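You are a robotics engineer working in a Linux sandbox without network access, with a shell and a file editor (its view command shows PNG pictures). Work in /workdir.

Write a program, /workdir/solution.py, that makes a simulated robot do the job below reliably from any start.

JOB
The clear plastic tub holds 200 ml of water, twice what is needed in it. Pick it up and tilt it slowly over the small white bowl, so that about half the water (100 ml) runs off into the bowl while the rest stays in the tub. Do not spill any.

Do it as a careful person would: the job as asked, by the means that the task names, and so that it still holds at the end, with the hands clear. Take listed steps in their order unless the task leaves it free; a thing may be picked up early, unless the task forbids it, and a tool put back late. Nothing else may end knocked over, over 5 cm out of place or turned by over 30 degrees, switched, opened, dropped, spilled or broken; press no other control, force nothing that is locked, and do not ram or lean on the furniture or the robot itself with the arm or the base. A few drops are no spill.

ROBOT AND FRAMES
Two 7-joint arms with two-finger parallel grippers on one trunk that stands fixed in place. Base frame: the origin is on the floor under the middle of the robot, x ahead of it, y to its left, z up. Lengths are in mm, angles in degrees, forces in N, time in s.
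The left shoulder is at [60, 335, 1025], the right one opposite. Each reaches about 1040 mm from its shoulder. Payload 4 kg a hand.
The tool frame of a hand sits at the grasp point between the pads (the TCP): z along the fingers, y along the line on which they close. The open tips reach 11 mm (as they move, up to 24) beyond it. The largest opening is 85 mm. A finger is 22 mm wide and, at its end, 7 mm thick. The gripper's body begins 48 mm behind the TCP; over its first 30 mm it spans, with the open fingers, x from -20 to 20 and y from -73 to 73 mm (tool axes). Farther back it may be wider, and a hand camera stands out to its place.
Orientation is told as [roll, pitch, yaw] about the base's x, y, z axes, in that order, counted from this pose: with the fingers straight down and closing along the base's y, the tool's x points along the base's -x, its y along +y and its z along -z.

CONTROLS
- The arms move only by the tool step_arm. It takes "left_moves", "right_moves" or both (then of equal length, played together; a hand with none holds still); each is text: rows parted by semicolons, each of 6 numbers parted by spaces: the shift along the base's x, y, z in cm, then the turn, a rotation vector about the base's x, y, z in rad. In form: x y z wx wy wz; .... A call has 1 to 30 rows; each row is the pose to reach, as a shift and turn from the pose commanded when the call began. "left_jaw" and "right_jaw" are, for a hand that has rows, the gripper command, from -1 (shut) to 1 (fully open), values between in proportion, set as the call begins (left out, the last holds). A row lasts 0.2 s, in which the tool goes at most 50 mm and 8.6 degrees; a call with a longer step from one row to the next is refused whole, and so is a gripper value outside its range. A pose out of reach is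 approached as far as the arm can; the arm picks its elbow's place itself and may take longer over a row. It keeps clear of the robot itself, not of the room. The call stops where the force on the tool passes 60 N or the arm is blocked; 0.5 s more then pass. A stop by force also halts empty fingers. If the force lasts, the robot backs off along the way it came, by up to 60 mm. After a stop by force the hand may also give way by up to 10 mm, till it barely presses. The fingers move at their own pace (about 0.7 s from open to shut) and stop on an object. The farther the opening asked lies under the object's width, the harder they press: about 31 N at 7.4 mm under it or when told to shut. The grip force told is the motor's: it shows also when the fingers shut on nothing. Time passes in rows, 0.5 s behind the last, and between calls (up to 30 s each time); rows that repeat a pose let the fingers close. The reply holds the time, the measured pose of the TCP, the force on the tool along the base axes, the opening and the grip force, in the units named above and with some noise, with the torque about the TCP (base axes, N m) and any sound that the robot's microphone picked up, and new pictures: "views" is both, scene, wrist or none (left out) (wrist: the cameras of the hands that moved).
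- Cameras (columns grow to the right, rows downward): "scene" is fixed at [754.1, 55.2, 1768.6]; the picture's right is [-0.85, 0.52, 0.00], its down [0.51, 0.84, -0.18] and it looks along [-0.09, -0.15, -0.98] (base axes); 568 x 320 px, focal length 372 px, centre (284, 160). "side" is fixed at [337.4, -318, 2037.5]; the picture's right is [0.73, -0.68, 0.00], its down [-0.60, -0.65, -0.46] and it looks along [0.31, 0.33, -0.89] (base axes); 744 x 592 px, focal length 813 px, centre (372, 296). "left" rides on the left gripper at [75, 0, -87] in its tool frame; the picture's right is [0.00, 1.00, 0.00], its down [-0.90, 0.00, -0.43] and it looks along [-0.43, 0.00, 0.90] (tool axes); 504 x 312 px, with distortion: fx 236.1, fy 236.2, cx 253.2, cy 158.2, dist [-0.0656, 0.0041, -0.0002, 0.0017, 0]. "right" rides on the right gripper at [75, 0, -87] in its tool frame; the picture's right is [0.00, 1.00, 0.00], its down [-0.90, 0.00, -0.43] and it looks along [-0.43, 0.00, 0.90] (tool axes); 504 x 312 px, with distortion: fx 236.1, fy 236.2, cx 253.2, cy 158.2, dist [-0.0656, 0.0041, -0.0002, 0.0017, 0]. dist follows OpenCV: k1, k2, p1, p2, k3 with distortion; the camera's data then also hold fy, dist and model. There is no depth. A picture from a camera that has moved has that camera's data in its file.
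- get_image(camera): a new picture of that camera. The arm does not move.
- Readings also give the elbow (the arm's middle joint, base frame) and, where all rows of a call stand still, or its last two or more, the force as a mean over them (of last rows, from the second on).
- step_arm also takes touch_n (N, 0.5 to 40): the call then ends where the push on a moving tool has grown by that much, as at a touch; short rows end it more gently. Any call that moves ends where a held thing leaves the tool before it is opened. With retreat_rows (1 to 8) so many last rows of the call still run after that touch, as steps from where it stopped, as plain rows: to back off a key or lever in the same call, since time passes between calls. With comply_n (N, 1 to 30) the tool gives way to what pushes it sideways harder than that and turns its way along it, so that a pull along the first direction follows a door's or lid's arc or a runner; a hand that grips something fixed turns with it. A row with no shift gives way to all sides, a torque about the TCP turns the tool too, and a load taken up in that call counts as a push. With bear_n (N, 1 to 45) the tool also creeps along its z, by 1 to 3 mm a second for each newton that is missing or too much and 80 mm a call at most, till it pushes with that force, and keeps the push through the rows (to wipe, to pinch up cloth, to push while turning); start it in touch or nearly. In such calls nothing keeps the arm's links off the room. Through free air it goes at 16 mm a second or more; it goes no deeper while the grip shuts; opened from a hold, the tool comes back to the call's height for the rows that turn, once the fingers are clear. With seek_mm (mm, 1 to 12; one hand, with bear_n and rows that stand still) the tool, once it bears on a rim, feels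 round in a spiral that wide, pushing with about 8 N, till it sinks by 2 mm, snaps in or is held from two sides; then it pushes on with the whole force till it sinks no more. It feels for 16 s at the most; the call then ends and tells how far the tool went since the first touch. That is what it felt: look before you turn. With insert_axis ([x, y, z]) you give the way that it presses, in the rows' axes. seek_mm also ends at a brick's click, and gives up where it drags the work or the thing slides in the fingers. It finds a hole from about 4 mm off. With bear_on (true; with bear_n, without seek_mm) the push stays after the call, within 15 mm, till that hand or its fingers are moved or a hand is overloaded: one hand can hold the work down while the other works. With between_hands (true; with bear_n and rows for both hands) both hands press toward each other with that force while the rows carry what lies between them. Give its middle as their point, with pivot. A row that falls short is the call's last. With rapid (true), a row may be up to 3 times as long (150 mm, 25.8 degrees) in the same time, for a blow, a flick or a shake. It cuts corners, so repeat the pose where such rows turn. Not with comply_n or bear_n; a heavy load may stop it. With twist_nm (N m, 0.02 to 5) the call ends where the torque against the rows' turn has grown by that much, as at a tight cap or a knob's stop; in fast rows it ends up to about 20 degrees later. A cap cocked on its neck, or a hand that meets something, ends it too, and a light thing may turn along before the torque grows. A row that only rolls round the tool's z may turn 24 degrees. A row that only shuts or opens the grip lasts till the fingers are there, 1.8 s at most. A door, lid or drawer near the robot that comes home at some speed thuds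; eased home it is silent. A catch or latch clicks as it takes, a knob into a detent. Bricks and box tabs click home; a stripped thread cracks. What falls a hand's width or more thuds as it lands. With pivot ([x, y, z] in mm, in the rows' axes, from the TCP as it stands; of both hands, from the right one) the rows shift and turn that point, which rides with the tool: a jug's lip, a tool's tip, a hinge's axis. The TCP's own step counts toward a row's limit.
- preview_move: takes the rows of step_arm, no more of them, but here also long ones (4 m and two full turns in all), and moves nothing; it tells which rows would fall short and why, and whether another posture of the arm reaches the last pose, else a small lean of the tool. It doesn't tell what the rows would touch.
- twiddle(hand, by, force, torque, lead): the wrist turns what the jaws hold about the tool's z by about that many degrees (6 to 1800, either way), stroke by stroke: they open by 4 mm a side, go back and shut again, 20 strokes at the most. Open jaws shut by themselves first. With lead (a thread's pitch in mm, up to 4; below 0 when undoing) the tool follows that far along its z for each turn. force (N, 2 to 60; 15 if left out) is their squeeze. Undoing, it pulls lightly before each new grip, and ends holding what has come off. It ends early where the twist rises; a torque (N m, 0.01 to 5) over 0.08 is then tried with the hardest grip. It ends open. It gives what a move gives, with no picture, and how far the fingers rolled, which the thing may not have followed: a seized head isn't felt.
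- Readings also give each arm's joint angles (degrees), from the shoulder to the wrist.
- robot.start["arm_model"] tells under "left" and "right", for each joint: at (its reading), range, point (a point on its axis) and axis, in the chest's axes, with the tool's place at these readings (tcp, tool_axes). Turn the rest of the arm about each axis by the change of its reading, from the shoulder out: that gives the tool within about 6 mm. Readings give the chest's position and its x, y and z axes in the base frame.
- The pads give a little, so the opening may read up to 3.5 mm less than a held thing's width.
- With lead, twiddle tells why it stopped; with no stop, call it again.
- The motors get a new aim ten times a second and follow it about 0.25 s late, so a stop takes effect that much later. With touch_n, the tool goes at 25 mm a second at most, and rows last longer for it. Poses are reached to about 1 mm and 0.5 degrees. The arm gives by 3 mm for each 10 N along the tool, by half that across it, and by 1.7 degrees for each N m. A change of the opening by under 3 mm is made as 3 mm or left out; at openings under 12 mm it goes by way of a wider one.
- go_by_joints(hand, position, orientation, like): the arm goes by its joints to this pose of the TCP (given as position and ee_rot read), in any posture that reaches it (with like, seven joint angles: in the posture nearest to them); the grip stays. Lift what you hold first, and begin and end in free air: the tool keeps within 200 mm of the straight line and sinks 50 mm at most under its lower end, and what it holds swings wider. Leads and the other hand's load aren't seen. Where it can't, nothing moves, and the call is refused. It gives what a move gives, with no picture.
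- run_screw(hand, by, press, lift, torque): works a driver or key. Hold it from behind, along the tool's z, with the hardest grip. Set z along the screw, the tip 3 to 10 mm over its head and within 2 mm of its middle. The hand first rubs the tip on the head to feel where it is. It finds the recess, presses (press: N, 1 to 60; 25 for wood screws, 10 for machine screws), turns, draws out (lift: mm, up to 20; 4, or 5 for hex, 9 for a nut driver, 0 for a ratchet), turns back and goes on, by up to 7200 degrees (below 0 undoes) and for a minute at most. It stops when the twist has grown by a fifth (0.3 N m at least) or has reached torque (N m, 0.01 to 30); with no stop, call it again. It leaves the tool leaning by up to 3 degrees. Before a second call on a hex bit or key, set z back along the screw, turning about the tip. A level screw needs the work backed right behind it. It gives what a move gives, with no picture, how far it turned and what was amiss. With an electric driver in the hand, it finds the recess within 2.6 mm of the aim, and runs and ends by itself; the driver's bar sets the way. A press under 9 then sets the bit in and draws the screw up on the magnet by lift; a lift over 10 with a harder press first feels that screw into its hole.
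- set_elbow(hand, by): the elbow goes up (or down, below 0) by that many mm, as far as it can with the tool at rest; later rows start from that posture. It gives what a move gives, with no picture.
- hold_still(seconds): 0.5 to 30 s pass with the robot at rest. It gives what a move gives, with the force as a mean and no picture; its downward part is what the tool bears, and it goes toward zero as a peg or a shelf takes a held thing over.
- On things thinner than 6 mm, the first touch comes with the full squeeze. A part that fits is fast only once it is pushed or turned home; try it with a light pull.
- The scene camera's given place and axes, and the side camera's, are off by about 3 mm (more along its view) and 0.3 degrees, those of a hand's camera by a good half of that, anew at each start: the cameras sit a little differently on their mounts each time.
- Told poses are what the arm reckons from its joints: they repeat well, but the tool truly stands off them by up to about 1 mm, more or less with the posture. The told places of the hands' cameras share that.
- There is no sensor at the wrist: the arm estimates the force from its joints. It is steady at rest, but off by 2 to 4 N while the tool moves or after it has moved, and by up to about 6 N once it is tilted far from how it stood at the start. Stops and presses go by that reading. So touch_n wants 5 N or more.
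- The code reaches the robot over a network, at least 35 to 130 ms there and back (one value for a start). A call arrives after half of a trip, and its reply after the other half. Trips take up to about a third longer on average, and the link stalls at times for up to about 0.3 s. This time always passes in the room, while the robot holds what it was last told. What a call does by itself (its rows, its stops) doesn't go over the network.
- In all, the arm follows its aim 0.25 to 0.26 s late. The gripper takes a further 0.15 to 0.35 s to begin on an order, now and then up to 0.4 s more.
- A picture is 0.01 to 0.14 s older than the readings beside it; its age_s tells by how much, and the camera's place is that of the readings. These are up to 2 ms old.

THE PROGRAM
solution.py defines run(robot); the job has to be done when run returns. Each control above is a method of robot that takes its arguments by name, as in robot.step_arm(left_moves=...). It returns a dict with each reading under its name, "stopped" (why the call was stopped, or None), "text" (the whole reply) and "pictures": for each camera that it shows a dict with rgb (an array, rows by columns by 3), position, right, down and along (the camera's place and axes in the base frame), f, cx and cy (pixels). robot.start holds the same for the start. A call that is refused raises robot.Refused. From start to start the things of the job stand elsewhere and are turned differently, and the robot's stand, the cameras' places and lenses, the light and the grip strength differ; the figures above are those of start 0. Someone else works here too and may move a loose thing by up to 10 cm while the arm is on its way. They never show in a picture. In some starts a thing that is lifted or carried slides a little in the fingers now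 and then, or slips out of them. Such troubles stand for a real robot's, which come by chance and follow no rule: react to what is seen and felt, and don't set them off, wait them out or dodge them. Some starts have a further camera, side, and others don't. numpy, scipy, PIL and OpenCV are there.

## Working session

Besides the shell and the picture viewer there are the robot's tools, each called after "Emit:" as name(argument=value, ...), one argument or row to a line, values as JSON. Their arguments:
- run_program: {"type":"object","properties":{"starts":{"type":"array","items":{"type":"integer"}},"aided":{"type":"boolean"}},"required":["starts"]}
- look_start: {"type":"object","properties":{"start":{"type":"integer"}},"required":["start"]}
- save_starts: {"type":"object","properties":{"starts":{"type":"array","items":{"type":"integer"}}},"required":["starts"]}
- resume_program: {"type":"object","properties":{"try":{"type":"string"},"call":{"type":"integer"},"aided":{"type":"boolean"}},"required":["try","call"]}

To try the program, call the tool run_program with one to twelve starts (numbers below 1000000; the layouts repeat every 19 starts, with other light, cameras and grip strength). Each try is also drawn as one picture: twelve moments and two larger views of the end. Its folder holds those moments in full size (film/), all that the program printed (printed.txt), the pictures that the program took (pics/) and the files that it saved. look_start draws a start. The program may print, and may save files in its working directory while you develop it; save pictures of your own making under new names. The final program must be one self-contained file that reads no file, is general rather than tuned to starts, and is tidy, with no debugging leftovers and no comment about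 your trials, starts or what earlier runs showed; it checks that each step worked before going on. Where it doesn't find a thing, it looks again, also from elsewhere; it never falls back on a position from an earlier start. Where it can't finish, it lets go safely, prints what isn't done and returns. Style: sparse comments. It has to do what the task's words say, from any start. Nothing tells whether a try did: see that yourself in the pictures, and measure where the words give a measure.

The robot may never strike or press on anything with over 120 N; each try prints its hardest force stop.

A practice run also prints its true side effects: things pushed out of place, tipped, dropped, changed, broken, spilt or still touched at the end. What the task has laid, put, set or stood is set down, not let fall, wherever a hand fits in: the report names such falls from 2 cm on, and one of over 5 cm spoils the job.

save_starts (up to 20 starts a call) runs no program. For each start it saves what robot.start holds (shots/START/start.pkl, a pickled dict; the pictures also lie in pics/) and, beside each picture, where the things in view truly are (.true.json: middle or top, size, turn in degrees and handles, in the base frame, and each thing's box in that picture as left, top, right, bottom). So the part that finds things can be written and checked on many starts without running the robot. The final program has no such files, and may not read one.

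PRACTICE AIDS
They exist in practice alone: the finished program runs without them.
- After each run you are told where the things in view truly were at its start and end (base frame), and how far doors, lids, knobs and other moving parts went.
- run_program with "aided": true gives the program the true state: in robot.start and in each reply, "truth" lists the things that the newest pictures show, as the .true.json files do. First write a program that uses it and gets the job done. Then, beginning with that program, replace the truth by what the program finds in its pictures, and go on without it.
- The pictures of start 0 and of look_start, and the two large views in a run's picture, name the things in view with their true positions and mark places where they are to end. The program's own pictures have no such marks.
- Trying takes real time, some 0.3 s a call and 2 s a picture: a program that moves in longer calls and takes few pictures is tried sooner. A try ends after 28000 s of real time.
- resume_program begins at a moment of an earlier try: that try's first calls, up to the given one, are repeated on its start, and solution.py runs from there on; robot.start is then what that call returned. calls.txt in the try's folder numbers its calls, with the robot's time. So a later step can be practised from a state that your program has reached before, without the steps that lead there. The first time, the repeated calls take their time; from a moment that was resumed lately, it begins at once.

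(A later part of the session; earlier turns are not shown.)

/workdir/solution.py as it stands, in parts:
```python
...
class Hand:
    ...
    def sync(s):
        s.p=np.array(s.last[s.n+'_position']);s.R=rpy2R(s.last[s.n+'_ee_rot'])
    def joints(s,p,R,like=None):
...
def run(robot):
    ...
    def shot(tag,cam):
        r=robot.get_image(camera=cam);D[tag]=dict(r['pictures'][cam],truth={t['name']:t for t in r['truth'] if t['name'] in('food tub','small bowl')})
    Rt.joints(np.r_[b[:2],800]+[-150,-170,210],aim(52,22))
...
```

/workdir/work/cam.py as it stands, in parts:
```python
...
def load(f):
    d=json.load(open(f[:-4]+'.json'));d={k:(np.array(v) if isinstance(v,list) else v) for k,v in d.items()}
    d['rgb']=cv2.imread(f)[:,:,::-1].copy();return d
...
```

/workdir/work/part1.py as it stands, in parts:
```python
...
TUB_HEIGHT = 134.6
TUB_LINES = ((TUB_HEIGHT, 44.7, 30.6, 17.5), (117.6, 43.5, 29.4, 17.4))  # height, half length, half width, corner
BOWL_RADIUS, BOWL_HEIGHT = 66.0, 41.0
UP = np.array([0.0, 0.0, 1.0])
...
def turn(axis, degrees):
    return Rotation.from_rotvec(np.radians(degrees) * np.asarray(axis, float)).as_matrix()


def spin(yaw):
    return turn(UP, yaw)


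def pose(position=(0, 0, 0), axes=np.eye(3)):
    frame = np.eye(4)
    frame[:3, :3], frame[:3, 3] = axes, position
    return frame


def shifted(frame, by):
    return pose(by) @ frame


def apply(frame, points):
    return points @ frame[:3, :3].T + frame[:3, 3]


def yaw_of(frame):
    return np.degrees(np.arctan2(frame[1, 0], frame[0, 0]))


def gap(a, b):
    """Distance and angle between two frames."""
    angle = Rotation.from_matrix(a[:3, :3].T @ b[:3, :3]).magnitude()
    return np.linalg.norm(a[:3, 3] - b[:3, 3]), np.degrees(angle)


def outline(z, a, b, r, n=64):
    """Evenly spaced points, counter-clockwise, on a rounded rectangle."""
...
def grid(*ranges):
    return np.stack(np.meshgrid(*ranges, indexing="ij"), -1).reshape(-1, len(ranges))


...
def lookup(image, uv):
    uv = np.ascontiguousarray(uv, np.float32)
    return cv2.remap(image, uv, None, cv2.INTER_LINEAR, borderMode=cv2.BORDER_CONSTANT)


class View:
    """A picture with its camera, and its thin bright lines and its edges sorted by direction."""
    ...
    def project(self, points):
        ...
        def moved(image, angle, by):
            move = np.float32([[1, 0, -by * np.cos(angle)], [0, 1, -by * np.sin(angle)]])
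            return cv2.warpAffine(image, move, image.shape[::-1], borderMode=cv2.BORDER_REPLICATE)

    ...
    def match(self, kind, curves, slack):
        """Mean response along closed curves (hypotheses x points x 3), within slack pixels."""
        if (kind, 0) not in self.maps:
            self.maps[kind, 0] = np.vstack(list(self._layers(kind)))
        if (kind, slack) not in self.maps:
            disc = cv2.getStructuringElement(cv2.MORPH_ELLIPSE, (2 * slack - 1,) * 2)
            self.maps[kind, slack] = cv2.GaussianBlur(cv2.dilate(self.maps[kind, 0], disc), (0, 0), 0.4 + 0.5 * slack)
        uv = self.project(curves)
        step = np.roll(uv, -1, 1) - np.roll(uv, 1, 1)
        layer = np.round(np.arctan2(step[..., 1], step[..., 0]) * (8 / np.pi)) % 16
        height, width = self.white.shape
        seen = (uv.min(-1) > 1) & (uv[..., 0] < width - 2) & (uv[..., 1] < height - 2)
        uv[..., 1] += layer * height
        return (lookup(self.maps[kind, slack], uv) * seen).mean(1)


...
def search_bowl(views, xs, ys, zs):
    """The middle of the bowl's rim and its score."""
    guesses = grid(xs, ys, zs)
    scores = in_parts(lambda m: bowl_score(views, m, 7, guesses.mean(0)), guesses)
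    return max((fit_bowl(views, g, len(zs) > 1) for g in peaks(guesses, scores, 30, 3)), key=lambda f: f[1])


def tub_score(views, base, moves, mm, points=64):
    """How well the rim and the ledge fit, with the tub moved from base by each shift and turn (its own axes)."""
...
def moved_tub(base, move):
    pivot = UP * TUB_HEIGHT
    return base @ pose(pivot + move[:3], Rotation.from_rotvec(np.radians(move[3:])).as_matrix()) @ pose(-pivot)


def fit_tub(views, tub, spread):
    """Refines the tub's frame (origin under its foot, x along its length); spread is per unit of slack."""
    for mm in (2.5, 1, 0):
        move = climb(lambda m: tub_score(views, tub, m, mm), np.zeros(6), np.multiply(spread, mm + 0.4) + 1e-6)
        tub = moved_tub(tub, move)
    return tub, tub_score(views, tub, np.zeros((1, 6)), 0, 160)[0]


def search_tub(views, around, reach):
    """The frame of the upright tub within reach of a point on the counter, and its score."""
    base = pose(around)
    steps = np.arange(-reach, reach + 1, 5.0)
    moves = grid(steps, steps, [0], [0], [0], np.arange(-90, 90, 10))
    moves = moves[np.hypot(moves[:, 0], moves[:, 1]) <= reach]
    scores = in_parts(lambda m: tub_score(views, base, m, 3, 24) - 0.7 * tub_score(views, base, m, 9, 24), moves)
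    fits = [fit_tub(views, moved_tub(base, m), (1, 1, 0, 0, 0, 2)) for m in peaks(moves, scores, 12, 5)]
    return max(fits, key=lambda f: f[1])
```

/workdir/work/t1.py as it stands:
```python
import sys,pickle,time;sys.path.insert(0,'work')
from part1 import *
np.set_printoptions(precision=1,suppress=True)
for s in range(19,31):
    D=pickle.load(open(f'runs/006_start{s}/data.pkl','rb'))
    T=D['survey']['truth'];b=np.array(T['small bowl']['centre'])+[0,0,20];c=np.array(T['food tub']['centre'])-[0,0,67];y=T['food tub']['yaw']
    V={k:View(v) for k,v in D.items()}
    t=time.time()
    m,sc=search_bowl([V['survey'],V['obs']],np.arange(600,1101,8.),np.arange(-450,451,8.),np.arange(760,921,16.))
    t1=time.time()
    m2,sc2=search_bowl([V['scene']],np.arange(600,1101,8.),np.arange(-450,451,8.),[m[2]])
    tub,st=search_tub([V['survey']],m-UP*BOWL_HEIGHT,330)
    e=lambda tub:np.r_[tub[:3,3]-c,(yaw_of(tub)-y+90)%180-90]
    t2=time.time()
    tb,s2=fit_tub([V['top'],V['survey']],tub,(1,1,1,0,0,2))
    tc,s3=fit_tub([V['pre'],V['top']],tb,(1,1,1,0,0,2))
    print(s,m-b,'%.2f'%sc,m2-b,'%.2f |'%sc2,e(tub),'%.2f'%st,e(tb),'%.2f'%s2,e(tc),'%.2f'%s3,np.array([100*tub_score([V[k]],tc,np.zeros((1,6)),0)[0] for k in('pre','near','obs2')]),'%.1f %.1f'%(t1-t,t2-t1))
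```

View /workdir/work/t.png

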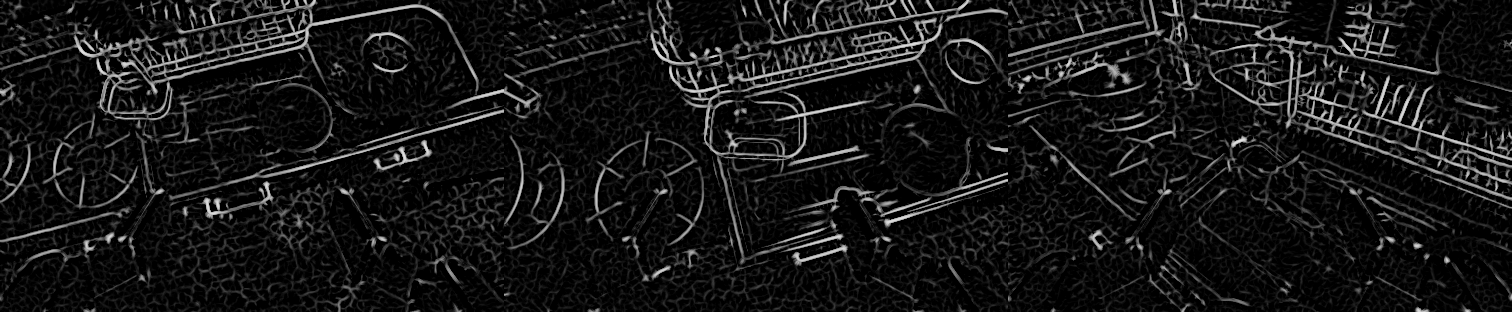

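```bash
cd /workdir; python3 - <<'E'
s=open('work/part1.py').read()
s=s.replace('''            self.maps[kind, slack] = cv2.GaussianBlur(cv2.dilate(self.maps[kind, 0], disc), (0, 0), 0.4 + 0.5 * slack)
''','''            wide = cv2.GaussianBlur(cv2.dilate(self.maps[kind, 0], disc), (0, 0), 0.3 + 0.4 * slack)
            self.maps[kind, slack] = wide - 0.7 * cv2.blur(wide, (12 + 5 * slack,) * 2)
''')
s=s.replace("tub_score(views, base, m, 3, 24) - 0.7 * tub_score(views, base, m, 9, 24)","tub_score(views, base, m, 3, 28)")
open('work/part1.py','w').write(s)
E
python3 work/t1.py
```

```text
19 [ 0.8  0.1 -1.6] 0.57 [-7.7 -0.5 -1.6] 0.69 | [ 4.   3.  -1.6 -0.2] 0.42 [ 1.9  1.2  0.5 -0.4] 0.40 [ 1.6  0.9  0.9 -0.3] 0.41 [35.7 22.3 11.7] 0.9 2.4
20 [-1.6 -3.4  1. ] 0.56 [-0.7  0.1  1. ] 0.69 | [-0.7 -2.9  1.  -0.8] 0.38 [ 1.5 -2.4 -3.7 -0.2] 0.46 [ 0.2 -1.8 -1.2 -0.5] 0.32 [13.7 14.4 32.2] 0.8 2.3
21 [-2.7 -1.7 -2. ] 0.59 [ 0.8 -7.3 -2. ] 0.65 | [-1.1 -1.3 -2.  -0.2] 0.38 [ 0.4 -0.4 -4.9 -0.1] 0.46 [-0.3 -0.3 -2.1 -0.1] 0.35 [24.  30.5 30.7] 0.8 2.4
22 [ 0.3 -1.3  1.4] 0.59 [1.3 3.8 1.4] 0.58 | [ 1.3 -1.   1.4 -0.5] 0.51 [ 1.9 -0.8 -0.6 -0.4] 0.54 [ 1.3 -0.6  1.  -0.4] 0.44 [36.9 29.8 28.5] 0.8 2.3
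23 [-1.   0.6 -1.8] 0.60 [ 3.1  0.1 -1.8] 0.69 | [ 0.5  1.8 -1.8  0.1] 0.46 [-1.2  1.3 -1.   0.4] 0.43 [-1.2  0.9 -1.7  0.5] 0.35 [18.3 13.  28. ] 0.8 2.3
24 [-0.7 -0.4  0.3] 0.60 [ 0.7 -3.6  0.3] 0.58 | [ 1.  -0.1  0.3  0.4] 0.37 [ 2.5 -0.1 -2.1 -0.1] 0.49 [ 1.7  0.2  1.  -0.5] 0.38 [24.1 26.1 13.4] 0.9 2.4
25 [-1.6 -1.5  3.4] 0.62 [ 3.3 -4.8  3.4] 0.63 | [-0.7 -2.1  3.4  0.9] 0.32 [ 1.6 -2.8 -4.7 -0.5] 0.57 [ 0.5 -2.3 -0.7  0.4] 0.37 [31.6 31.7 17.5] 0.8 2.4
26 [-0.2  0.1 -1.9] 0.60 [ 0.  -0.6 -1.9] 0.57 | [ 0.1  1.5 -1.9  1.6] 0.38 [-0.   1.4 -2.7  0.7] 0.45 [-0.3  1.2 -2.   0.2] 0.37 [19.8 20.7 28. ] 0.8 2.3
27 [-0.2 -1.5  1.9] 0.61 [ 5.  -4.5  1.9] 0.65 | [-0.3 -2.7  1.9  0.3] 0.37 [ 1.8 -2.  -1.9  0.4] 0.47 [ 0.9 -1.7  1.1 -0.4] 0.37 [33.8 28.3 38.5] 0.8 2.4
28 [ 1.2 -0.1  1.1] 0.61 [-5.5 -0.5  1.1] 0.69 | [ 2.2 -1.4  1.1  1.3] 0.33 [ 3.8 -0.3 -2.3  0.8] 0.42 [ 3.1 -0.2 -1.2  1.3] 0.33 [23.9 26.1 19.3] 0.8 2.3
29 [ 1.   1.5 -1.9] 0.60 [ 4.3 -0.8 -1.9] 0.62 | [ 2.3 -0.4 -1.9 -0.4] 0.42 [ 4.4  0.7 -7.4  0.1] 0.54 [ 3.4  0.9 -4.1  0. ] 0.32 [17.7 13.  17.6] 0.8 2.3
30 [ 2.7 -0.5 -0.2] 0.57 [ 5.2 -4.3 -0.2] 0.56 | [ 2.8  2.9 -0.2 -0.5] 0.47 [ 0.9  1.4  2.1 -0.5] 0.43 [ 1.4  1.   0.8 -0.5] 0.36 [27.6 31.5 16.5] 0.8 2.3
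```

```bash
cd /workdir
cat > work/t3.py <<'E'
import sys,pickle,time;sys.path.insert(0,'work')
from part1 import *
from scipy.optimize import least_squares
np.set_printoptions(precision=2,suppress=True,linewidth=200)
obs=[];truth=[]
def pj(cam,P,off):
    A=np.array([cam[k] for k in('right','down','along')]).T
    l=((P-cam['position'])@A-off[:3])@Rotation.from_rotvec(np.radians(off[3:])).as_matrix()
    x,y=l[:,0]/l[:,2],l[:,1]/l[:,2];k1,k2,p1,p2,k3=cam['dist'];r=x*x+y*y;g=1+k1*r+k2*r*r
    x,y=x*g+2*p1*x*y+p2*(r+2*x*x),y*g+2*p2*x*y+p1*(r+2*y*y)
    return np.c_[cam['cx']-.5+cam['f']*x,cam['cy']-.5+cam['fy']*y]
for i,s in enumerate(range(19,31)):
    D=pickle.load(open(f'runs/006_start{s}/data.pkl','rb'))
    T=D['survey']['truth'];c=np.array(T['food tub']['centre'])-[0,0,67];y=T['food tub']['yaw'];truth.append(np.r_[c[:2],y])
    for k in('survey','top','pre','near'):
        v=View(D[k]);tub,sc=fit_tub([v],pose(c,spin(y)),(1,1,1.5,0,0,1))
        for j,line in enumerate(TUB_LINES):
            uv=v.project(apply(tub,outline(*line,64)));t=np.roll(uv,-1,0)-np.roll(uv,1,0);t/=np.linalg.norm(t,axis=1)[:,None];n=t[:,::-1]*[1,-1]
            d=np.arange(-4,4.01,.1)
            pr=np.mean([lookup(v.white,uv[:,None]+d[:,None]*n[:,None]+t[:,None]*e) for e in(-1,0,1)],0)
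            pr=gaussian_filter1d(pr,6,axis=1)
            m=25+np.argmax(pr[:,25:56],1);q=np.arange(64)
            a,b=pr[q,m-22],pr[q,m+22];pk=pr[q,m]
            ok=(m>25)&(m<55)&(pk-np.maximum(a,b)>.06)&(abs(a-b)<.4*(pk-np.maximum(a,b)))
            obs.append((i,D[k],j,ok,uv+d[m][:,None]*n,n))
truth=np.array(truth)
def res(p):
    L=p[:8].reshape(2,4);Q=p[8:].reshape(-1,9);r=[]
    O=[outline(*l,64) for l in L]
    for i,cam,j,ok,u,n in obs:
        P=apply(pose(np.r_[truth[i,:2]+Q[i,:2],800],spin(truth[i,2]+Q[i,2])),O[j])
        r.append(((pj(cam,P,Q[i,3:])-u)*n).sum(1)[ok]/.6)
    return np.concatenate(r+[(Q/[.7,.7,.3,1.8,1.8,3,.2,.2,.2]).ravel()])
r=least_squares(res,np.r_[np.ravel(TUB_LINES),np.zeros(12*9)],loss='soft_l1',max_nfev=12)
print(r.x[:8].reshape(2,4),np.median(abs(r.fun))*.6);print(r.x[8:].reshape(-1,9));print(r.x[8:].reshape(-1,9).mean(0))
E
python3 work/t3.py
```

```text
[[134.47  44.51  30.26  18.33]
 [117.43  42.75  29.19  17.59]] 0.1949191384975771
[[ 0.44  1.16 -0.1  -0.65  1.91  1.85  0.17  0.21 -0.08]
 [ 0.04 -0.35  0.48 -0.44 -0.03 -0.4  -0.08 -0.21 -0.83]
 [ 0.39 -0.52  0.05  0.63 -1.45 -0.83  0.06 -0.16 -0.03]
 [ 0.44 -0.31 -0.06  0.01  1.25  1.55  0.04 -0.03 -0.19]
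 [-1.34 -0.02  0.64 -1.28  0.84  1.13  0.42  0.65 -0.64]
 [ 0.05  0.22 -0.24  0.63  1.29  0.77 -0.08 -0.13  0.3 ]
 [ 0.95 -0.73 -0.19 -0.28 -0.59 -1.1  -0.05 -0.4  -0.2 ]
 [-0.12  0.41  0.01  0.19 -0.8  -0.4   0.08  0.12  0.06]
 [ 0.21  0.18  0.39 -1.06  1.82  0.73  0.14 -0.17 -0.03]
 [ 1.27 -1.52  0.32  1.35 -0.28 -1.73 -0.34  0.07  0.25]
 [ 1.62  0.89  0.44 -0.48  0.05 -3.16  0.01  0.11 -0.6 ]
 [-0.13 -0.07 -0.4  -0.15  0.38  1.51 -0.16  0.4   0.07]]
[ 0.32 -0.05  0.11 -0.13  0.37 -0.01  0.02  0.04 -0.16]
```

```bash
cd /workdir; sed -i 's/^TUB_HEIGHT = .*/TUB_HEIGHT = 134.5/; s/^TUB_LINES = .*  #/TUB_LINES = ((TUB_HEIGHT, 44.5, 30.3, 18.3), (117.5, 42.8, 29.2, 17.6))  #/' work/part1.py
cat > work/t4.py <<'E'
import sys,pickle,time;sys.path.insert(0,'work')
from part1 import *
from cam import load
np.set_printoptions(precision=1,suppress=True,linewidth=200)
items=[]
for s in (20,23,24,26,27,30):
    D=pickle.load(open(f'runs/006_start{s}/data.pkl','rb'))
    T=D['survey']['truth'];c=np.array(T['food tub']['centre'])-[0,0,67];y=T['food tub']['yaw']
    items+=[(f'{s}pre',D['pre'],c,y),(f'{s}near',D['near'],c,y)]
items+=[('1a',load('runs/004_start1/pics/058_left.png'),np.array([879,88,800]),173)]
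import glob
for s,c,y in((9,[917,142,800],-47),(0,[861,96,800],-45),(6,[885,78,800],139)):
    items+=[(f'{s}a',load(sorted(glob.glob(f'runs/005_start{s}/pics/*left.png'))[-2]),np.array(c),y)]
out=[]
for name,pic,c,y in items:
    v=View(pic);tub,sc=fit_tub([v],pose(c,spin((y+90)%180-90)),(1,1,1.5,0,0,1))
    hs=np.arange(70,5,-.25)
    R=np.array([outline(h,39+h*.026,25.3+h*.026,16,64) for h in hs])
    im=lookup(v.rgb,v.project(apply(tub,R)))
    near=im[:,22:43];far=np.roll(im,10,1)[:,:21]
    cy=far[...,1]+far[...,2]-2*far[...,0];cy=np.clip(128+(cy-np.median(cy))*6,0,255)
    o=np.hstack([cv2.resize(x,None,fx=3.6,fy=1.6,interpolation=cv2.INTER_LINEAR) for x in(near,far,np.dstack([cy]*3))]).astype(np.uint8).copy()
    for h in(60,50,40,30,20):cv2.line(o,(0,int((70-h)*6.4)),(8,int((70-h)*6.4)),(255,0,0),1)
    cv2.putText(o,name+' %.2f'%sc,(10,14),0,.5,(255,255,0),1);out.append(np.pad(o,((0,4),(0,6),(0,0))))
cv2.imwrite('work/t.png',np.vstack([np.hstack(out[:8]),np.hstack(out[8:])])[:,:,::-1])
E
python3 work/t4.py
```

```text
(no output)
```

View /workdir/work/t.png

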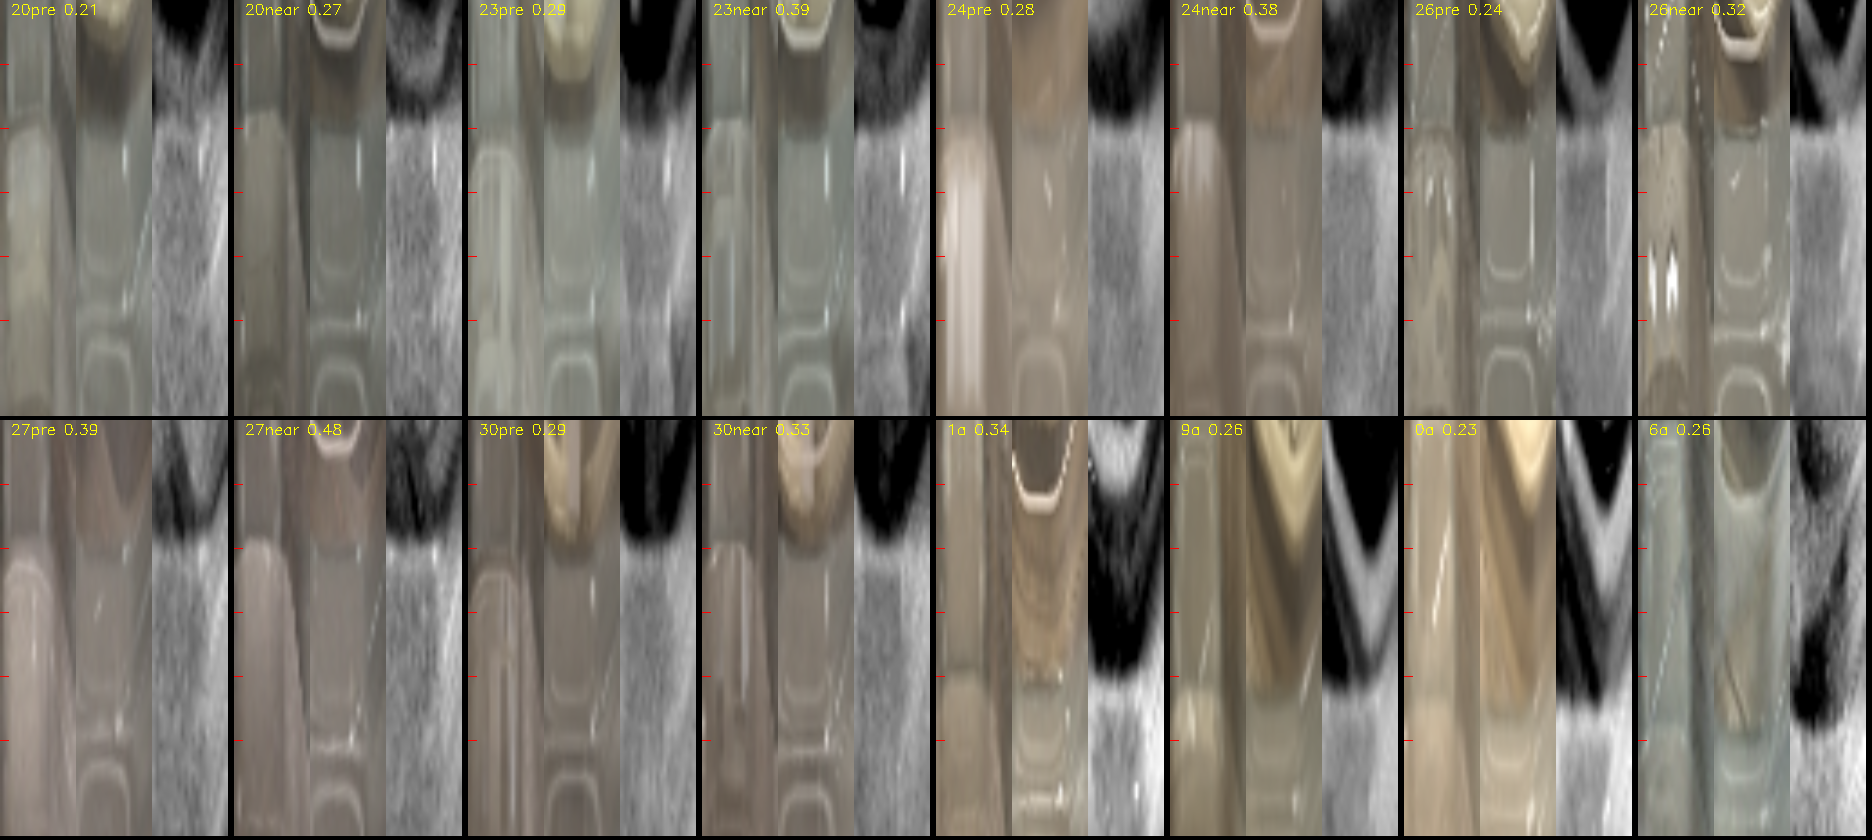

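```bash
cd /workdir
cat > work/t5.py <<'E'
import sys,pickle,time,glob;sys.path.insert(0,'work')
from part1 import *
from cam import load
np.set_printoptions(precision=1,suppress=True,linewidth=200)
def levels(v,tub):
    hs=np.arange(4,85,.25)
    R=np.array([outline(h,39+h*.026,25.3+h*.026,16,96) for h in hs])
    eye=apply(np.linalg.inv(tub),v.place)
    ring=R[len(hs)//2];t=np.roll(ring,-1,0)-np.roll(ring,1,0);n=np.c_[t[:,1],-t[:,0]];n/=np.linalg.norm(n,axis=1)[:,None]
    d=eye[:2]-ring[:,:2];facing=(n*d).sum(1)/np.linalg.norm(d,axis=1)
    im=lookup(v.rgb,v.project(apply(tub,R)))+8
    tint=np.log(im[...,1]*im[...,2]/im[...,0]**2);lum=np.log(im.sum(2))
    far=-gaussian_filter1d(tint[:,facing<-.5],4,axis=0,order=1)*10
    near=-gaussian_filter1d(lum[:,facing>.7],3,axis=0,order=1)*7.5
    far=np.mean(far/(abs(far)+.06),1);near=np.mean(near/(abs(near)+.06),1)
    def top(s):
        i=np.argmax(s);return '%.1f(%.2f/%.2f)'%(hs[i],s[i],s[abs(hs-hs[i])>4].max())
    return top(far)+' '+top(near)
for s in range(19,31):
    D=pickle.load(open(f'runs/006_start{s}/data.pkl','rb'))
    T=D['survey']['truth'];c=np.array(T['food tub']['centre'])-[0,0,67];y=T['food tub']['yaw']
    o=[]
    for k in('pre','near','top'):
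        v=View(D[k]);tub,sc=fit_tub([v],pose(c,spin((y+90)%180-90)),(1,1,1.5,0,0,1));o.append(levels(v,tub))
    print(s,' | '.join(o))
for s,c,y in((9,[917,142,800],-47),(0,[861,96,800],-45),(6,[885,78,800],139)):
    F=sorted(glob.glob(f'runs/005_start{s}/pics/*left.png'));o=[]
    for f in (F[-6],F[-2]):
        v=View(load(f));tub,sc=fit_tub([v],pose(c,spin((y+90)%180-90)),(1,1,1.5,0,0,1));o.append(levels(v,tub))
    print(s,' | '.join(o))
E
python3 work/t5.py
```

```text
19 51.5(0.42/0.17) 50.5(0.74/0.19) | 51.5(0.43/0.21) 51.0(0.78/0.33) | 53.5(0.48/0.42) 53.2(0.08/0.08)
20 52.0(0.52/0.36) 49.2(0.67/0.35) | 51.2(0.68/0.40) 52.5(0.74/0.33) | 53.0(0.53/0.42) 61.8(0.15/0.12)
21 51.0(0.54/0.25) 50.2(0.71/0.22) | 51.2(0.60/0.37) 51.0(0.77/0.32) | 53.8(0.47/0.38) 63.2(0.06/0.05)
22 51.0(0.53/0.17) 51.0(0.68/0.42) | 51.5(0.56/0.15) 50.8(0.68/0.37) | 53.5(0.47/0.41) 82.5(0.08/0.07)
23 50.8(0.56/0.30) 47.2(0.66/0.38) | 50.5(0.62/0.40) 51.5(0.77/0.43) | 51.5(0.46/0.37) 59.8(0.19/0.17)
24 51.2(0.60/0.40) 51.5(0.57/0.49) | 51.0(0.64/0.28) 50.8(0.76/0.40) | 52.5(0.47/0.38) 57.8(0.09/0.08)
25 51.5(0.56/0.12) 50.8(0.64/0.42) | 52.0(0.55/0.17) 51.0(0.71/0.40) | 54.0(0.46/0.37) 5.5(0.25/0.17)
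26 51.0(0.63/0.14) 47.8(0.62/0.40) | 50.8(0.69/0.35) 50.5(0.65/0.23) | 52.2(0.45/0.36) 62.2(0.15/0.13)
27 51.5(0.56/0.21) 48.2(0.65/0.50) | 51.0(0.60/0.21) 50.8(0.77/0.36) | 52.8(0.50/0.39) 62.8(0.09/0.06)
28 51.2(0.43/0.22) 50.5(0.76/0.24) | 51.2(0.44/0.28) 50.8(0.77/0.30) | 55.0(0.51/0.40) 53.2(0.15/0.09)
29 51.8(0.55/0.16) 52.0(0.34/0.24) | 51.5(0.52/0.17) 17.0(0.21/0.15) | 53.2(0.46/0.37) 52.8(0.14/0.12)
30 50.2(0.64/0.27) 46.5(0.70/0.41) | 51.5(0.66/0.29) 50.8(0.70/0.43) | 52.8(0.54/0.39) 61.8(0.22/0.18)
9 49.8(0.66/0.22) 42.8(0.61/0.45) | 28.0(0.66/0.22) 27.8(0.70/0.57)
0 51.5(0.64/0.23) 47.5(0.60/0.31) | 25.5(0.59/0.34) 80.0(0.47/0.46)
6 50.5(0.67/0.15) 40.0(0.53/0.45) | 22.5(0.60/0.44) 22.2(0.53/0.48)
```

```bash
cd /workdir
cat > work/part2.py <<'E'


def inner_wall(z):
    """Half length, half width and corner radius inside the tub."""
    a = np.interp(z, (0, 117, 118, TUB_HEIGHT), (39.4, 42.0, 43.3, 43.7))
    return a, a - 13.7, 16.0


def water_level(view, tub):
    """Height of the waterline in the upright tub, or None where it does not stand out."""
    heights = np.arange(6, 85, 0.25)
    rings = np.array([outline(z, *inner_wall(z), 96) for z in heights])
    ring = rings[len(rings) // 2, :, :2]
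    outward = (np.roll(ring, -1, 0) - np.roll(ring, 1, 0)) @ [[0, -1], [1, 0]]
    sight = apply(np.linalg.inv(tub), view.place)[:2] - ring
    facing = (outward * sight).sum(1) / np.linalg.norm(outward, axis=1) / np.linalg.norm(sight, axis=1)
    red, green, blue = np.log(lookup(view.rgb, view.project(apply(tub, rings))) + 8).transpose(2, 0, 1)

    def fall(strip, blur):
        slope = -2.5 * blur * gaussian_filter1d(strip, blur, axis=0, order=1)
        return np.mean(slope / (abs(slope) + 0.06), 1)

    # Below the line, the far wall is more cyan and the near wall is brighter.
    score = fall((green + blue - 2 * red)[:, facing < -0.5], 4) + 0.6 * fall(green[:, facing > 0.7], 4)
    best = np.argmax(score)
    rival = score[abs(heights - heights[best]) > 4].max()
    return heights[best] if score[best] > 0.4 and score[best] > 1.25 * rival else None


# ---------------------------------------------------------------- water

STATED_ML, WANTED_ML, GOOD_WITHIN_ML = 200.0, 100.0, 10.0
FLOOR = 1.0
LIP_HEAD = 2.5  # surface tension holds the water this far above the lip
CORNER = 30.0  # the tub tilts about a line this far off its length, so that one corner leads
LIP = np.array([26.2 + 18.3 * np.sin(np.radians(CORNER)), -12.0 - 18.3 * np.cos(np.radians(CORNER)), TUB_HEIGHT])


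def inner_cells():
    cells = grid(np.arange(-44.25, 45, 1.5), np.arange(-30.75, 31, 1.5), np.arange(FLOOR + 0.75, TUB_HEIGHT, 1.5))
    a, b, r = inner_wall(cells[:, 2])
    return cells[np.hypot(np.maximum(abs(cells[:, 0]) - a + r, 0), np.maximum(abs(cells[:, 1]) - b + r, 0)) < r]


CELLS = inner_cells()


def volume_below(level, up=UP):
    return np.clip((level - CELLS @ up) / 1.5 + 0.5, 0, 1).sum() * 1.5 ** 3 / 1000


def tilted(yaw, tilt):
    return spin(yaw) @ turn(spin(CORNER)[:, 0], tilt)


def volume_kept(axes):
    """The most that the tub holds when turned like this."""
    rim = outline(TUB_HEIGHT, *inner_wall(TUB_HEIGHT))
    return volume_below((rim @ axes[2]).min() + LIP_HEAD, axes[2])


def tilt_keeping(volume):
    tilts = np.arange(86.0, 40, -1)
    return np.interp(volume, [volume_kept(tilted(0, t)) for t in tilts], tilts)


# ---------------------------------------------------------------- arms

TOOL_DOWN = np.diag([-1.0, 1.0, -1.0])
TUB_SKIN = np.vstack([outline(z, 41 + z / 38, 27.3 + z / 45, 17, 32) for z in np.linspace(0, TUB_HEIGHT, 18)])
HAND_SKIN = np.vstack(
    [grid([-x, x], [-y, 0, y], [z]) for x, y, z in
     ((11, 38, 22), (11, 39, 5), (11, 42, -12), (14, 58, -25), (20, 66, -38), (20, 72, -52), (20, 72, -80))]
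    + [outline(z, 47, 47, 47, 12) for z in (-100, -140, -190)] + [grid([100], [-30, 30], [-70, -115, -170])])


class Trouble(Exception):
    pass


def hand(position, yaw, pitch):
    """Tool frame with the camera on top and the fingers along yaw, pitched down."""
    return pose(position, spin(yaw) @ turn((0, 1, 0), pitch) @ np.array([[0, 0, 1.0], [0, -1, 0], [1, 0, 0]]))


def backed(frame, by):
    return frame @ pose((0, 0, -by))


def eased(n):
    """n fractions up to 1 that start and end gently."""
    speed = np.minimum(np.minimum(np.arange(n) + 1, n - np.arange(n)), 3)
    return np.cumsum(speed) / speed.sum()


def between(start, end, mm, degrees):
    far, angle = gap(start, end)
    twist = Rotation.from_matrix(end[:3, :3] @ start[:3, :3].T).as_rotvec()
    rows = int(np.ceil(max(far / mm, angle / degrees, 0.1)))
    return [pose(start[:3, 3] + t * (end[:3, 3] - start[:3, 3]),
                 Rotation.from_rotvec(t * twist).as_matrix() @ start[:3, :3]) for t in eased(rows + 2 * (rows > 1))]


class Arm:
    def __init__(self, robot, side):
        self.robot, self.side = robot, side
        model = robot.start["arm_model"][side]
        shoulder, elbow, wrist = np.array(model["point"])[[1, 3, 5]]
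        self.shoulder = shoulder @ np.array(robot.start["chest axes"]) + robot.start["chest position"]
        self.length = np.linalg.norm(elbow - shoulder) + np.linalg.norm(wrist - elbow)
        self.hand_length = np.linalg.norm(wrist - model["tcp"])
        self.read(robot.start)

    def read(self, reply):
        axes = Rotation.from_euler("xyz", reply[self.side + "_ee_rot"], degrees=True).as_matrix() @ TOOL_DOWN
        self.frame = pose(reply[self.side + "_position"], axes)
        self.width = reply[self.side + "_gripper_width"]

    def spare(self, frame):
        """Reach left over at this tool frame."""
        return self.length - 12 - np.linalg.norm(backed(frame, self.hand_length)[:3, 3] - self.shoulder)

    def follow(self, frames, opening=None, **options):
        """True if the tool got to the last frame."""
        if opening is not None:
            options[self.side + "_jaw"] = float(opening / 42.5 - 1)
        for part in np.array_split(np.array(frames), int(np.ceil(len(frames) / 30))):
            shifts = (part[:, :3, 3] - self.frame[:3, 3]) / 10
            turns = Rotation.from_matrix(part[:, :3, :3] @ self.frame[:3, :3].T).as_rotvec()
            rows = "; ".join(" ".join(f"{x:.5f}" for x in row) for row in np.hstack([shifts, turns]))
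            reply = self.robot.step_arm(**{self.side + "_moves": rows}, **options)
            self.read(reply)
            far, angle = gap(self.frame, part[-1])
            if reply["stopped"] or far > 5 or angle > 3:
                return False
        return True

    def move(self, frame, mm=30, degrees=6, **options):
        return self.follow(between(self.frame, frame, mm, degrees), **options)

    def grip(self, opening):
        self.follow([self.frame] * 5, opening)

    def wait(self, seconds):
        self.read(self.robot.hold_still(seconds=seconds))

    def travel(self, frame):
        """A move in free air that may need another posture."""
        if gap(self.frame, frame)[1] < 90 and self.move(frame):
            return True
        angles = Rotation.from_matrix(frame[:3, :3] @ TOOL_DOWN).as_euler("xyz", degrees=True)
        try:
            self.read(self.robot.go_by_joints(hand=self.side, position=frame[:3, 3].tolist(), orientation=angles.tolist()))
        except self.robot.Refused:
            return False
        return gap(self.frame, frame)[0] < 10

    def view(self):
        return View(self.robot.get_image(camera=self.side)["pictures"][self.side])


# ---------------------------------------------------------------- the job

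BOWL_FOUND, TUB_FOUND, TUB_STILL_THERE = 0.35, 0.28, 0.15
SEARCH_SPACE = np.arange(550, 1101, 8.0), np.arange(-500, 501, 8.0), np.arange(740, 941, 16.0)
GRIP_YAWS = -56, 40
CARRY_HEIGHT = 18.0
UPRIGHT = (1, 1, 1.2, 0, 0, 1.5)
LOOSE = (0.7, 0.5, 0.7, 0.4, 0.6, 0.4)


class Job:
    def __init__(self, robot):
        self.robot = robot
        self.arm, self.watcher = Arm(robot, "left"), Arm(robot, "right")
        self.fixed = [name for name in ("scene", "side") if name in robot.start["pictures"]]
        self.bowl = self.tub = self.counter = None
        self.held = None  # the tub's frame in the tool's, while it is gripped
        self.bias = self.home = None
        self.at_first = self.water = None

    # ---- finding things

    def fixed_views(self):
        return [View(self.robot.get_image(camera=name)["pictures"][name]) for name in self.fixed]

    def watch(self, spot):
        self.watcher.travel(hand(spot + (-125, -210, 245), 55, 25))

    def survey(self):
        """Finds the bowl, the counter's height and the tub, looking from other places if need be."""
        middle, score = search_bowl(self.fixed_views(), *SEARCH_SPACE)
        ahead = np.array([axis.mean() for axis in SEARCH_SPACE])
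        first = np.r_[middle[:2], max(middle[2] - BOWL_HEIGHT, ahead[2] - BOWL_HEIGHT)] if score > BOWL_FOUND else ahead
        for spot in (first, first + (-40, 130, 0), first + (-40, -130, 0), ahead + (0, 0, 60)):
            self.watch(spot)
            self.arm.travel(hand(spot + (-130, 130, 290), -15, 50))
            views = [self.arm.view(), self.watcher.view()]
            self.bowl, score = search_bowl(views, *SEARCH_SPACE)
            if score < BOWL_FOUND:
                continue
            foot = self.bowl - UP * BOWL_HEIGHT
            tub, score = search_tub(views[:1], foot, 380)
            if score > TUB_FOUND - 0.04:
                self.tub, self.counter = tub, foot[2]
                if np.linalg.norm(foot - spot) > 60:
                    self.watch(foot)
                return
        raise Trouble("the tub and the bowl were not both found")

    def track_bowl(self):
        """Looks for the bowl again; returns how far it has moved."""
        steps = np.arange(-160, 161, 5.0)
        for views in (lambda: [self.watcher.view()], self.fixed_views, lambda: [self.arm.view()]):
            middle, score = search_bowl(views(), self.bowl[0] + steps, self.bowl[1] + steps, self.bowl[2:])
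            if score > BOWL_FOUND:
                moved, self.bowl = np.linalg.norm(middle - self.bowl), middle
                return moved
        raise Trouble("the bowl is out of sight")

    def look_down(self):
        """Finds the standing tub from above."""
        for _ in range(5):
            foot = np.r_[self.tub[:2, 3], self.counter]
            self.arm.travel(hand(foot + (-80, 20, 220), -15, 50))
            view = self.arm.view()
            tub, score = search_tub([view], foot, 130)
            if score < TUB_FOUND:
                self.survey()
                continue
            self.tub = tub
            if np.linalg.norm(tub[:3, 3] - foot) < 30:
                return view
        raise Trouble("the tub is not seen standing")

    def confirm(self, earlier=()):
        """Refines the tub's place from where the hand is; returns the view, or None if the tub has gone."""
        view = self.arm.view()
        tub, score = fit_tub([view], self.tub, UPRIGHT)
        far, angle = gap(tub, self.tub)
        if score < TUB_STILL_THERE or far > 9 or angle > 6:
            return None
        self.tub = fit_tub([view, *earlier], tub, UPRIGHT)[0] if earlier else tub
        return view

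    # ---- turning a tub that stands crosswise

    def grip_frame(self, foot, yaw):
        return hand(foot + spin(yaw) @ (-10, 0, 70), yaw, 15)

    def grip_yaw(self, tub):
        """The yaw nearest to the tub's length from which it can be gripped, and how far off that is."""
        along = (yaw_of(tub) + 100) % 180 - 100
        for off in sorted(range(-60, 61), key=abs):
            if GRIP_YAWS[0] <= along + off <= GRIP_YAWS[1] and self.arm.spare(self.grip_frame(tub[:3, 3], along + off)) > 0:
                return along + off, abs(off)
        return along, 90

    def plan_turn(self):
        """The pinch on an end wall (in the tub's frame), the turn and the pull that bring the tub into line."""
        foot = self.tub[:3, 3]
        inward = np.r_[(self.arm.shoulder - foot)[:2], 0]
        inward /= np.linalg.norm(inward)
        across = 90 if (self.tub[:3, 1] @ inward) < 0 else -90
        plans = []
        for end, skew in grid([-1, 1], [0, -8, 8, -16, 16]):
            tips = spin(across) @ (12, 43.7 * end, TUB_HEIGHT - 11)
            first, pinch = (backed(hand(tips, across + s, 38), 24) for s in (skew, 0))
            if self.arm.spare(shifted(self.tub @ first, UP * 45)) < 0:
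                continue
            for angle, pull in grid(np.arange(-110, 111, 5), [0, 20, 40]):
                after = pose(foot + pull * inward, spin(angle) @ self.tub[:3, :3])
                spare = self.arm.spare(shifted(after @ pinch, UP * 45))
                if spare > 0 and abs((yaw_of(after) + across + 180) % 360 - 180) < 66:
                    yaw, off = self.grip_yaw(after)
                    edge = max(0, GRIP_YAWS[0] + 12 - yaw, yaw - GRIP_YAWS[1] + 12)
                    spare = min(spare, self.arm.spare(self.grip_frame(after[:3, 3], yaw)))
                    cost = 6 * off + 3 * abs(skew) + 2 * pull + edge + 0.2 * abs(angle) + 0.5 * max(0, 25 - spare)
                    plans.append((cost, off, first, angle, pull * inward))
        return min(plans, key=lambda plan: plan[0])[1:] if plans else None

    def turn_tub(self, pinch, angle, pull, from_above):
        if self.arm.move(shifted(self.tub @ pinch, UP * 45), opening=26) and self.confirm([from_above]):
            if self.arm.move(self.tub @ pinch, mm=6, touch_n=10):
                self.arm.grip(0)
                if 1 < self.arm.width < 12:
                    lifted = shifted(self.tub, UP * 3)
                    after = pose(lifted[:3, 3] + pull, spin(angle) @ lifted[:3, :3])
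                    if self.arm.follow([f @ pinch for f in [lifted] * 2 + between(lifted, after, 4, 2.5)]):
                        self.arm.move(shifted(self.arm.frame, UP * -3))
                    self.tub = pose(after[:3, 3] - UP * 3, after[:3, :3])
                self.arm.grip(26)
            self.arm.move(shifted(self.arm.frame, UP * 45), mm=10)
        self.arm.move(backed(self.arm.frame, 40))

    # ---- taking and putting back

    def back_off(self):
        self.arm.move(backed(self.arm.frame, 100), mm=15)
        self.arm.move(shifted(self.arm.frame, UP * 100))

    def gauge(self, view):
        level = water_level(view, self.tub)
        if level is not None:
            self.water = volume_below(level)
        return level is not None

    def take(self):
        """Grips the tub across its narrow side, looking again at each stage of the way in."""
        def grip():
            return self.grip_frame(self.tub[:3, 3], self.grip_yaw(self.tub)[0])

        if not (self.arm.move(shifted(backed(grip(), 115), UP * 95), opening=85) and self.confirm()):
            return False
        view = self.arm.move(backed(grip(), 80), mm=20, touch_n=None) and self.confirm()
        if view:
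            self.gauge(view)
            view = self.arm.move(grip(), mm=8) and self.confirm()
        if view:
            # The tub is known to be upright here, which calibrates how it is seen in the hand.
            if (self.tub[:3, 0] @ self.arm.frame[:3, 2]) < 0:
                self.tub = self.tub @ pose(axes=spin(180))
            self.bias = np.linalg.inv(fit_tub([view], self.tub, LOOSE)[0]) @ self.tub
            self.arm.grip(0)
            if 53 < self.arm.width < 62:
                self.home = pose(self.tub[:3, 3], spin(yaw_of(self.arm.frame[:, [2]])))
                self.held = np.linalg.inv(self.arm.frame) @ self.home
                return True
            self.arm.grip(85)
        self.back_off()
        return False

    def check_hold(self):
        """Updates where the tub sits in the fingers; returns the view."""
        if self.arm.width < 50:
            self.held = None
            raise Slipped
        view = self.arm.view()
        expected = self.arm.frame @ self.held @ np.linalg.inv(self.bias)
        tub, score = fit_tub([view], expected, LOOSE)
        slides = grid(np.arange(-20, 21, 2.0), [0], np.arange(-32, 9, 2.0), [0], np.arange(-12, 13, 2.0), [0])
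        slide = slides[np.argmax(tub_score([view], expected, slides, 1.5))]
        other, other_score = fit_tub([view], moved_tub(expected, slide), LOOSE)
        if other_score > score + 0.02:
            tub, score = other, other_score
        if score > TUB_STILL_THERE:
            self.held = np.linalg.inv(self.arm.frame) @ tub @ self.bias
        return view

    def cleared(self, tubs):
        """These frames of the tub, each at the least height where it and the hand clear counter and bowl."""
        skin = np.vstack([TUB_SKIN, apply(np.linalg.inv(self.held), HAND_SKIN)])
        heights = []
        for tub in tubs:
            points = apply(tub, skin)
            outside = np.maximum(np.linalg.norm(points[:, :2] - self.bowl[:2], axis=1) - BOWL_RADIUS - 8, 0)
            ground = np.maximum(self.bowl[2] + 13 - 2 * outside, self.home[2, 3] + CARRY_HEIGHT)
            heights.append(tub[2, 3] + (ground - points[:, 2]).max())
        heights = np.maximum(heights, gaussian_filter1d(maximum_filter1d(heights, 3), 1.0, mode="nearest"))
        return [shifted(tub, UP * (z - tub[2, 3])) for tub, z in zip(tubs, heights)]

    def carry(self, tubs):
        """Takes the held tub through these frames."""
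        frames = [tub @ np.linalg.inv(self.held) for tub in tubs]
        arrived = self.arm.follow(between(self.arm.frame, frames[0], 6, 1.5) + frames[1:])
        if self.arm.width < 50:
            self.held = None
            raise Slipped
        if not arrived:
            raise Trouble("the arm was stopped with the tub in hand")

    def carry_to(self, tub):
        now = self.arm.frame @ self.held
        self.carry(self.cleared([now] + between(now, tub, 12, 3)))

    def put_back(self):
        self.track_bowl()
        away = self.home[:2, 3] - self.bowl[:2]
        crowded = max(0, BOWL_RADIUS + 55 - np.linalg.norm(away))
        self.home = shifted(self.home, np.r_[away / np.linalg.norm(away) * crowded, 0])
        self.carry_to(self.home)
        self.check_hold()
        self.set_down(self.home)

    def set_down(self, place):
        self.arm.move(shifted(place, UP * -0.5) @ np.linalg.inv(self.held), mm=4, degrees=1.5, touch_n=9)
        self.tub, self.held = place, None
        self.arm.grip(85)

    # ---- pouring

    def pouring(self, yaw, tilt):
        """The tub's frame at this tilt: first beside the bowl, then with its lip just short of the middle."""
        short = np.interp(tilt, (0, 45), (BOWL_RADIUS + 28, 12))
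        axes = tilted(yaw, tilt)
        return pose(self.bowl + spin(yaw + CORNER) @ (0, short, 0) - axes @ LIP, axes)

    def pouring_yaw(self):
        def spare(yaw):
            tubs = self.cleared([self.pouring(yaw, tilt) for tilt in range(0, 81, 10)])
            return min(self.arm.spare(tub @ np.linalg.inv(self.held)) for tub in tubs)
        return max(range(-55, -9, 5), key=lambda yaw: min(spare(yaw), 25) - 0.2 * abs(yaw + 25))

    def tilt(self, yaw, start, end, rate):
        tilts = start + (end - start) * eased(int(abs(end - start) / rate * 5) + 2)
        self.carry(self.cleared([self.pouring(yaw, tilt) for tilt in tilts]))

    def pour(self, keep):
        """Tilts the tub over the bowl until it can hold no more than keep, and rights it again."""
        self.track_bowl()
        yaw = self.pouring_yaw()
        self.carry_to(self.pouring(yaw, 0))
        self.check_hold()
        if self.track_bowl() > 8:
            return
        last = tilt_keeping(keep)
        tilt = min(tilt_keeping(self.water), last) - 7
        self.tilt(yaw, 0, tilt, 12)
        for end in (last - 7, last - 1.5, last):
            self.check_hold()
            if self.track_bowl() > 12:
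                break
            if end > tilt:
                self.tilt(yaw, tilt, end, 1.6)
                tilt = end
        else:
            self.arm.wait(3)
        self.check_hold()
        self.water = min(self.water, volume_kept((self.arm.frame @ self.held)[:3, :3]))
        self.tilt(yaw, tilt, 0, 12)
        self.check_hold()

    # ---- all of it

    def do(self):
        self.survey()
        for _ in range(10):
            from_above = self.look_down()
            off = self.grip_yaw(self.tub)[1]
            plan = self.plan_turn() if off > 4 else None
            if plan and plan[0] < off:
                self.turn_tub(*plan[1:], from_above)
                continue
            if off > 15:
                raise Trouble("the tub is out of reach")
            if not self.take():
                continue
            self.water = self.water or STATED_ML
            self.at_first = self.at_first or self.water
            keep = self.at_first - (WANTED_ML + self.at_first / 2) / 2
            try:
                self.carry_to(self.home)
                self.check_hold()
                for _ in range(4):
                    if self.water > keep + GOOD_WITHIN_ML:
                        self.pour(keep)
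                self.put_back()
            except Slipped:
                self.tub = pose(np.r_[self.arm.frame[:2, 3], self.counter])
                self.arm.grip(85)
                self.back_off()
                continue
            self.arm.move(backed(self.arm.frame, 80), mm=12)
            self.arm.wait(1)
            view = self.confirm()
            if view:
                self.gauge(view)
            self.arm.move(shifted(backed(self.arm.frame, 35), UP * 95))
            if self.water < keep + GOOD_WITHIN_ML:
                self.look_down()
                print(f"Poured about {self.at_first - self.water:.0f} ml; about {self.water:.0f} ml stay in the tub.")
                return
        raise Trouble("too many attempts")


class Slipped(Exception):
    pass


def run(robot):
    job = Job(robot)
    try:
        job.do()
    except (Trouble, robot.Refused) as trouble:
        print("Not done:", trouble)
E
sed -i 's/, mm=20, touch_n=None)/, mm=20)/' work/part2.py
cat > work/dev.py <<'E'


# ================= development wrapper
import pickle, traceback, os
np.set_printoptions(precision=1, suppress=True, linewidth=200)
_LOG = []
_LAST = {}
def _d(t):
    return '%s y%.1f t%.1f' % (t[:3, 3] + t[:3, 2] * 67, yaw_of(t), np.degrees(np.arccos(min(1, t[2, 2]))))
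def _wrap(cls, name, show):
    f = getattr(cls, name) if cls else globals()[name]
    def g(*a, **k):
        r = f(*a, **k)
        print('%5.1f %s: %s' % (_LAST.get('t', 0), name, show(a, r)), flush=True)
        return r
    setattr(cls, name, g) if cls else globals().__setitem__(name, g)
def _tr():
    t = _LAST.get('tub'); return ' TRUE %s y%s t%s' % (t['centre'], t['yaw'], t['tilt']) if t else ''
def _hold(a, r):
    j = a[0]; t = j.arm.frame @ j.held
    _LOG.append(('hold', r.cam, j.arm.frame, j.held, j.bias))
    h = j.held; raw = t @ np.linalg.inv(j.bias)
    return '%s sc%.2f inhand %s %s kept%.0f' % (_d(t), tub_score([r], raw, np.zeros((1, 6)), 0)[0], np.linalg.inv(h)[:3, 3], Rotation.from_matrix(h[:3, :3] @ hand((0, 0, 0), 0, 15)[:3, :3]).as_rotvec(degrees=True), volume_kept(t[:3, :3])) + _tr()
def _conf(a, r):
    if r: _LOG.append(('confirm', r.cam, a[0].tub))
    return ('%s sc%.2f' % (_d(a[0].tub), tub_score([r], a[0].tub, np.zeros((1, 6)), 0)[0]) if r else 'GONE') + _tr()
_wrap(None, 'search_bowl', lambda a, r: '%s %.2f' % r)
_wrap(None, 'search_tub', lambda a, r: '%s %.2f' % (_d(r[0]), r[1]) + _tr())
_wrap(None, 'water_level', lambda a, r: '%s %s' % (r, r and round(volume_below(r))))
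_wrap(Job, 'confirm', _conf)
_wrap(Job, 'check_hold', _hold)
_wrap(Job, 'plan_turn', lambda a, r: r and (r[0], r[1][:3, 3], r[2], r[3]))
_wrap(Job, 'pouring_yaw', lambda a, r: r)
_wrap(Arm, 'grip', lambda a, r: (a[1], a[0].width))
class _Spy:
    def __init__(s, r): s.r = r; s.start = r.start; s.Refused = r.Refused
    def __getattr__(s, n):
        def f(**k):
            o = getattr(s.r, n)(**k)
            if 'time_s' in o:
                _LAST['t'] = o['time_s']
                ex = [l for l in o['text'].split('\n') if not l.startswith(('left', 'right', 'chest', 'time'))]
                if o['stopped'] or ex: print('   !!', o['time_s'], n, o['stopped'], ex)
                _LOG.append(('move', {a: b for a, b in o.items() if a not in ('pictures', 'truth', 'text')}))
            for t in o.get('truth', []):
                if t['name'] == 'food tub': _LAST['tub'] = t
            return o
        return f
_run = run
_tilt = Job.tilt
def run(robot):
    _init = Job.__init__
    def init(s, r): _init(s, r); _LAST['job'] = s
    Job.__init__ = init
    try:
        _run(_Spy(robot))
    finally:
        pickle.dump(_LOG, open('log.pkl', 'wb'))
E
cat work/part1.py work/part2.py work/dev.py > solution.py; python3 -c "
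import solution as s
print(s.volume_below(51),s.volume_below(117.5),[(v,round(s.tilt_keeping(v),1)) for v in(200,110,100,90)], s.volume_below(28),s.volume_kept(s.tilted(0,74)))"
```

```text
199.368 487.53450000000004 [(200, np.float64(65.7)), (110, np.float64(72.7)), (100, np.float64(73.6)), (90, np.float64(74.5))] 104.5845 95.28593853041862
```

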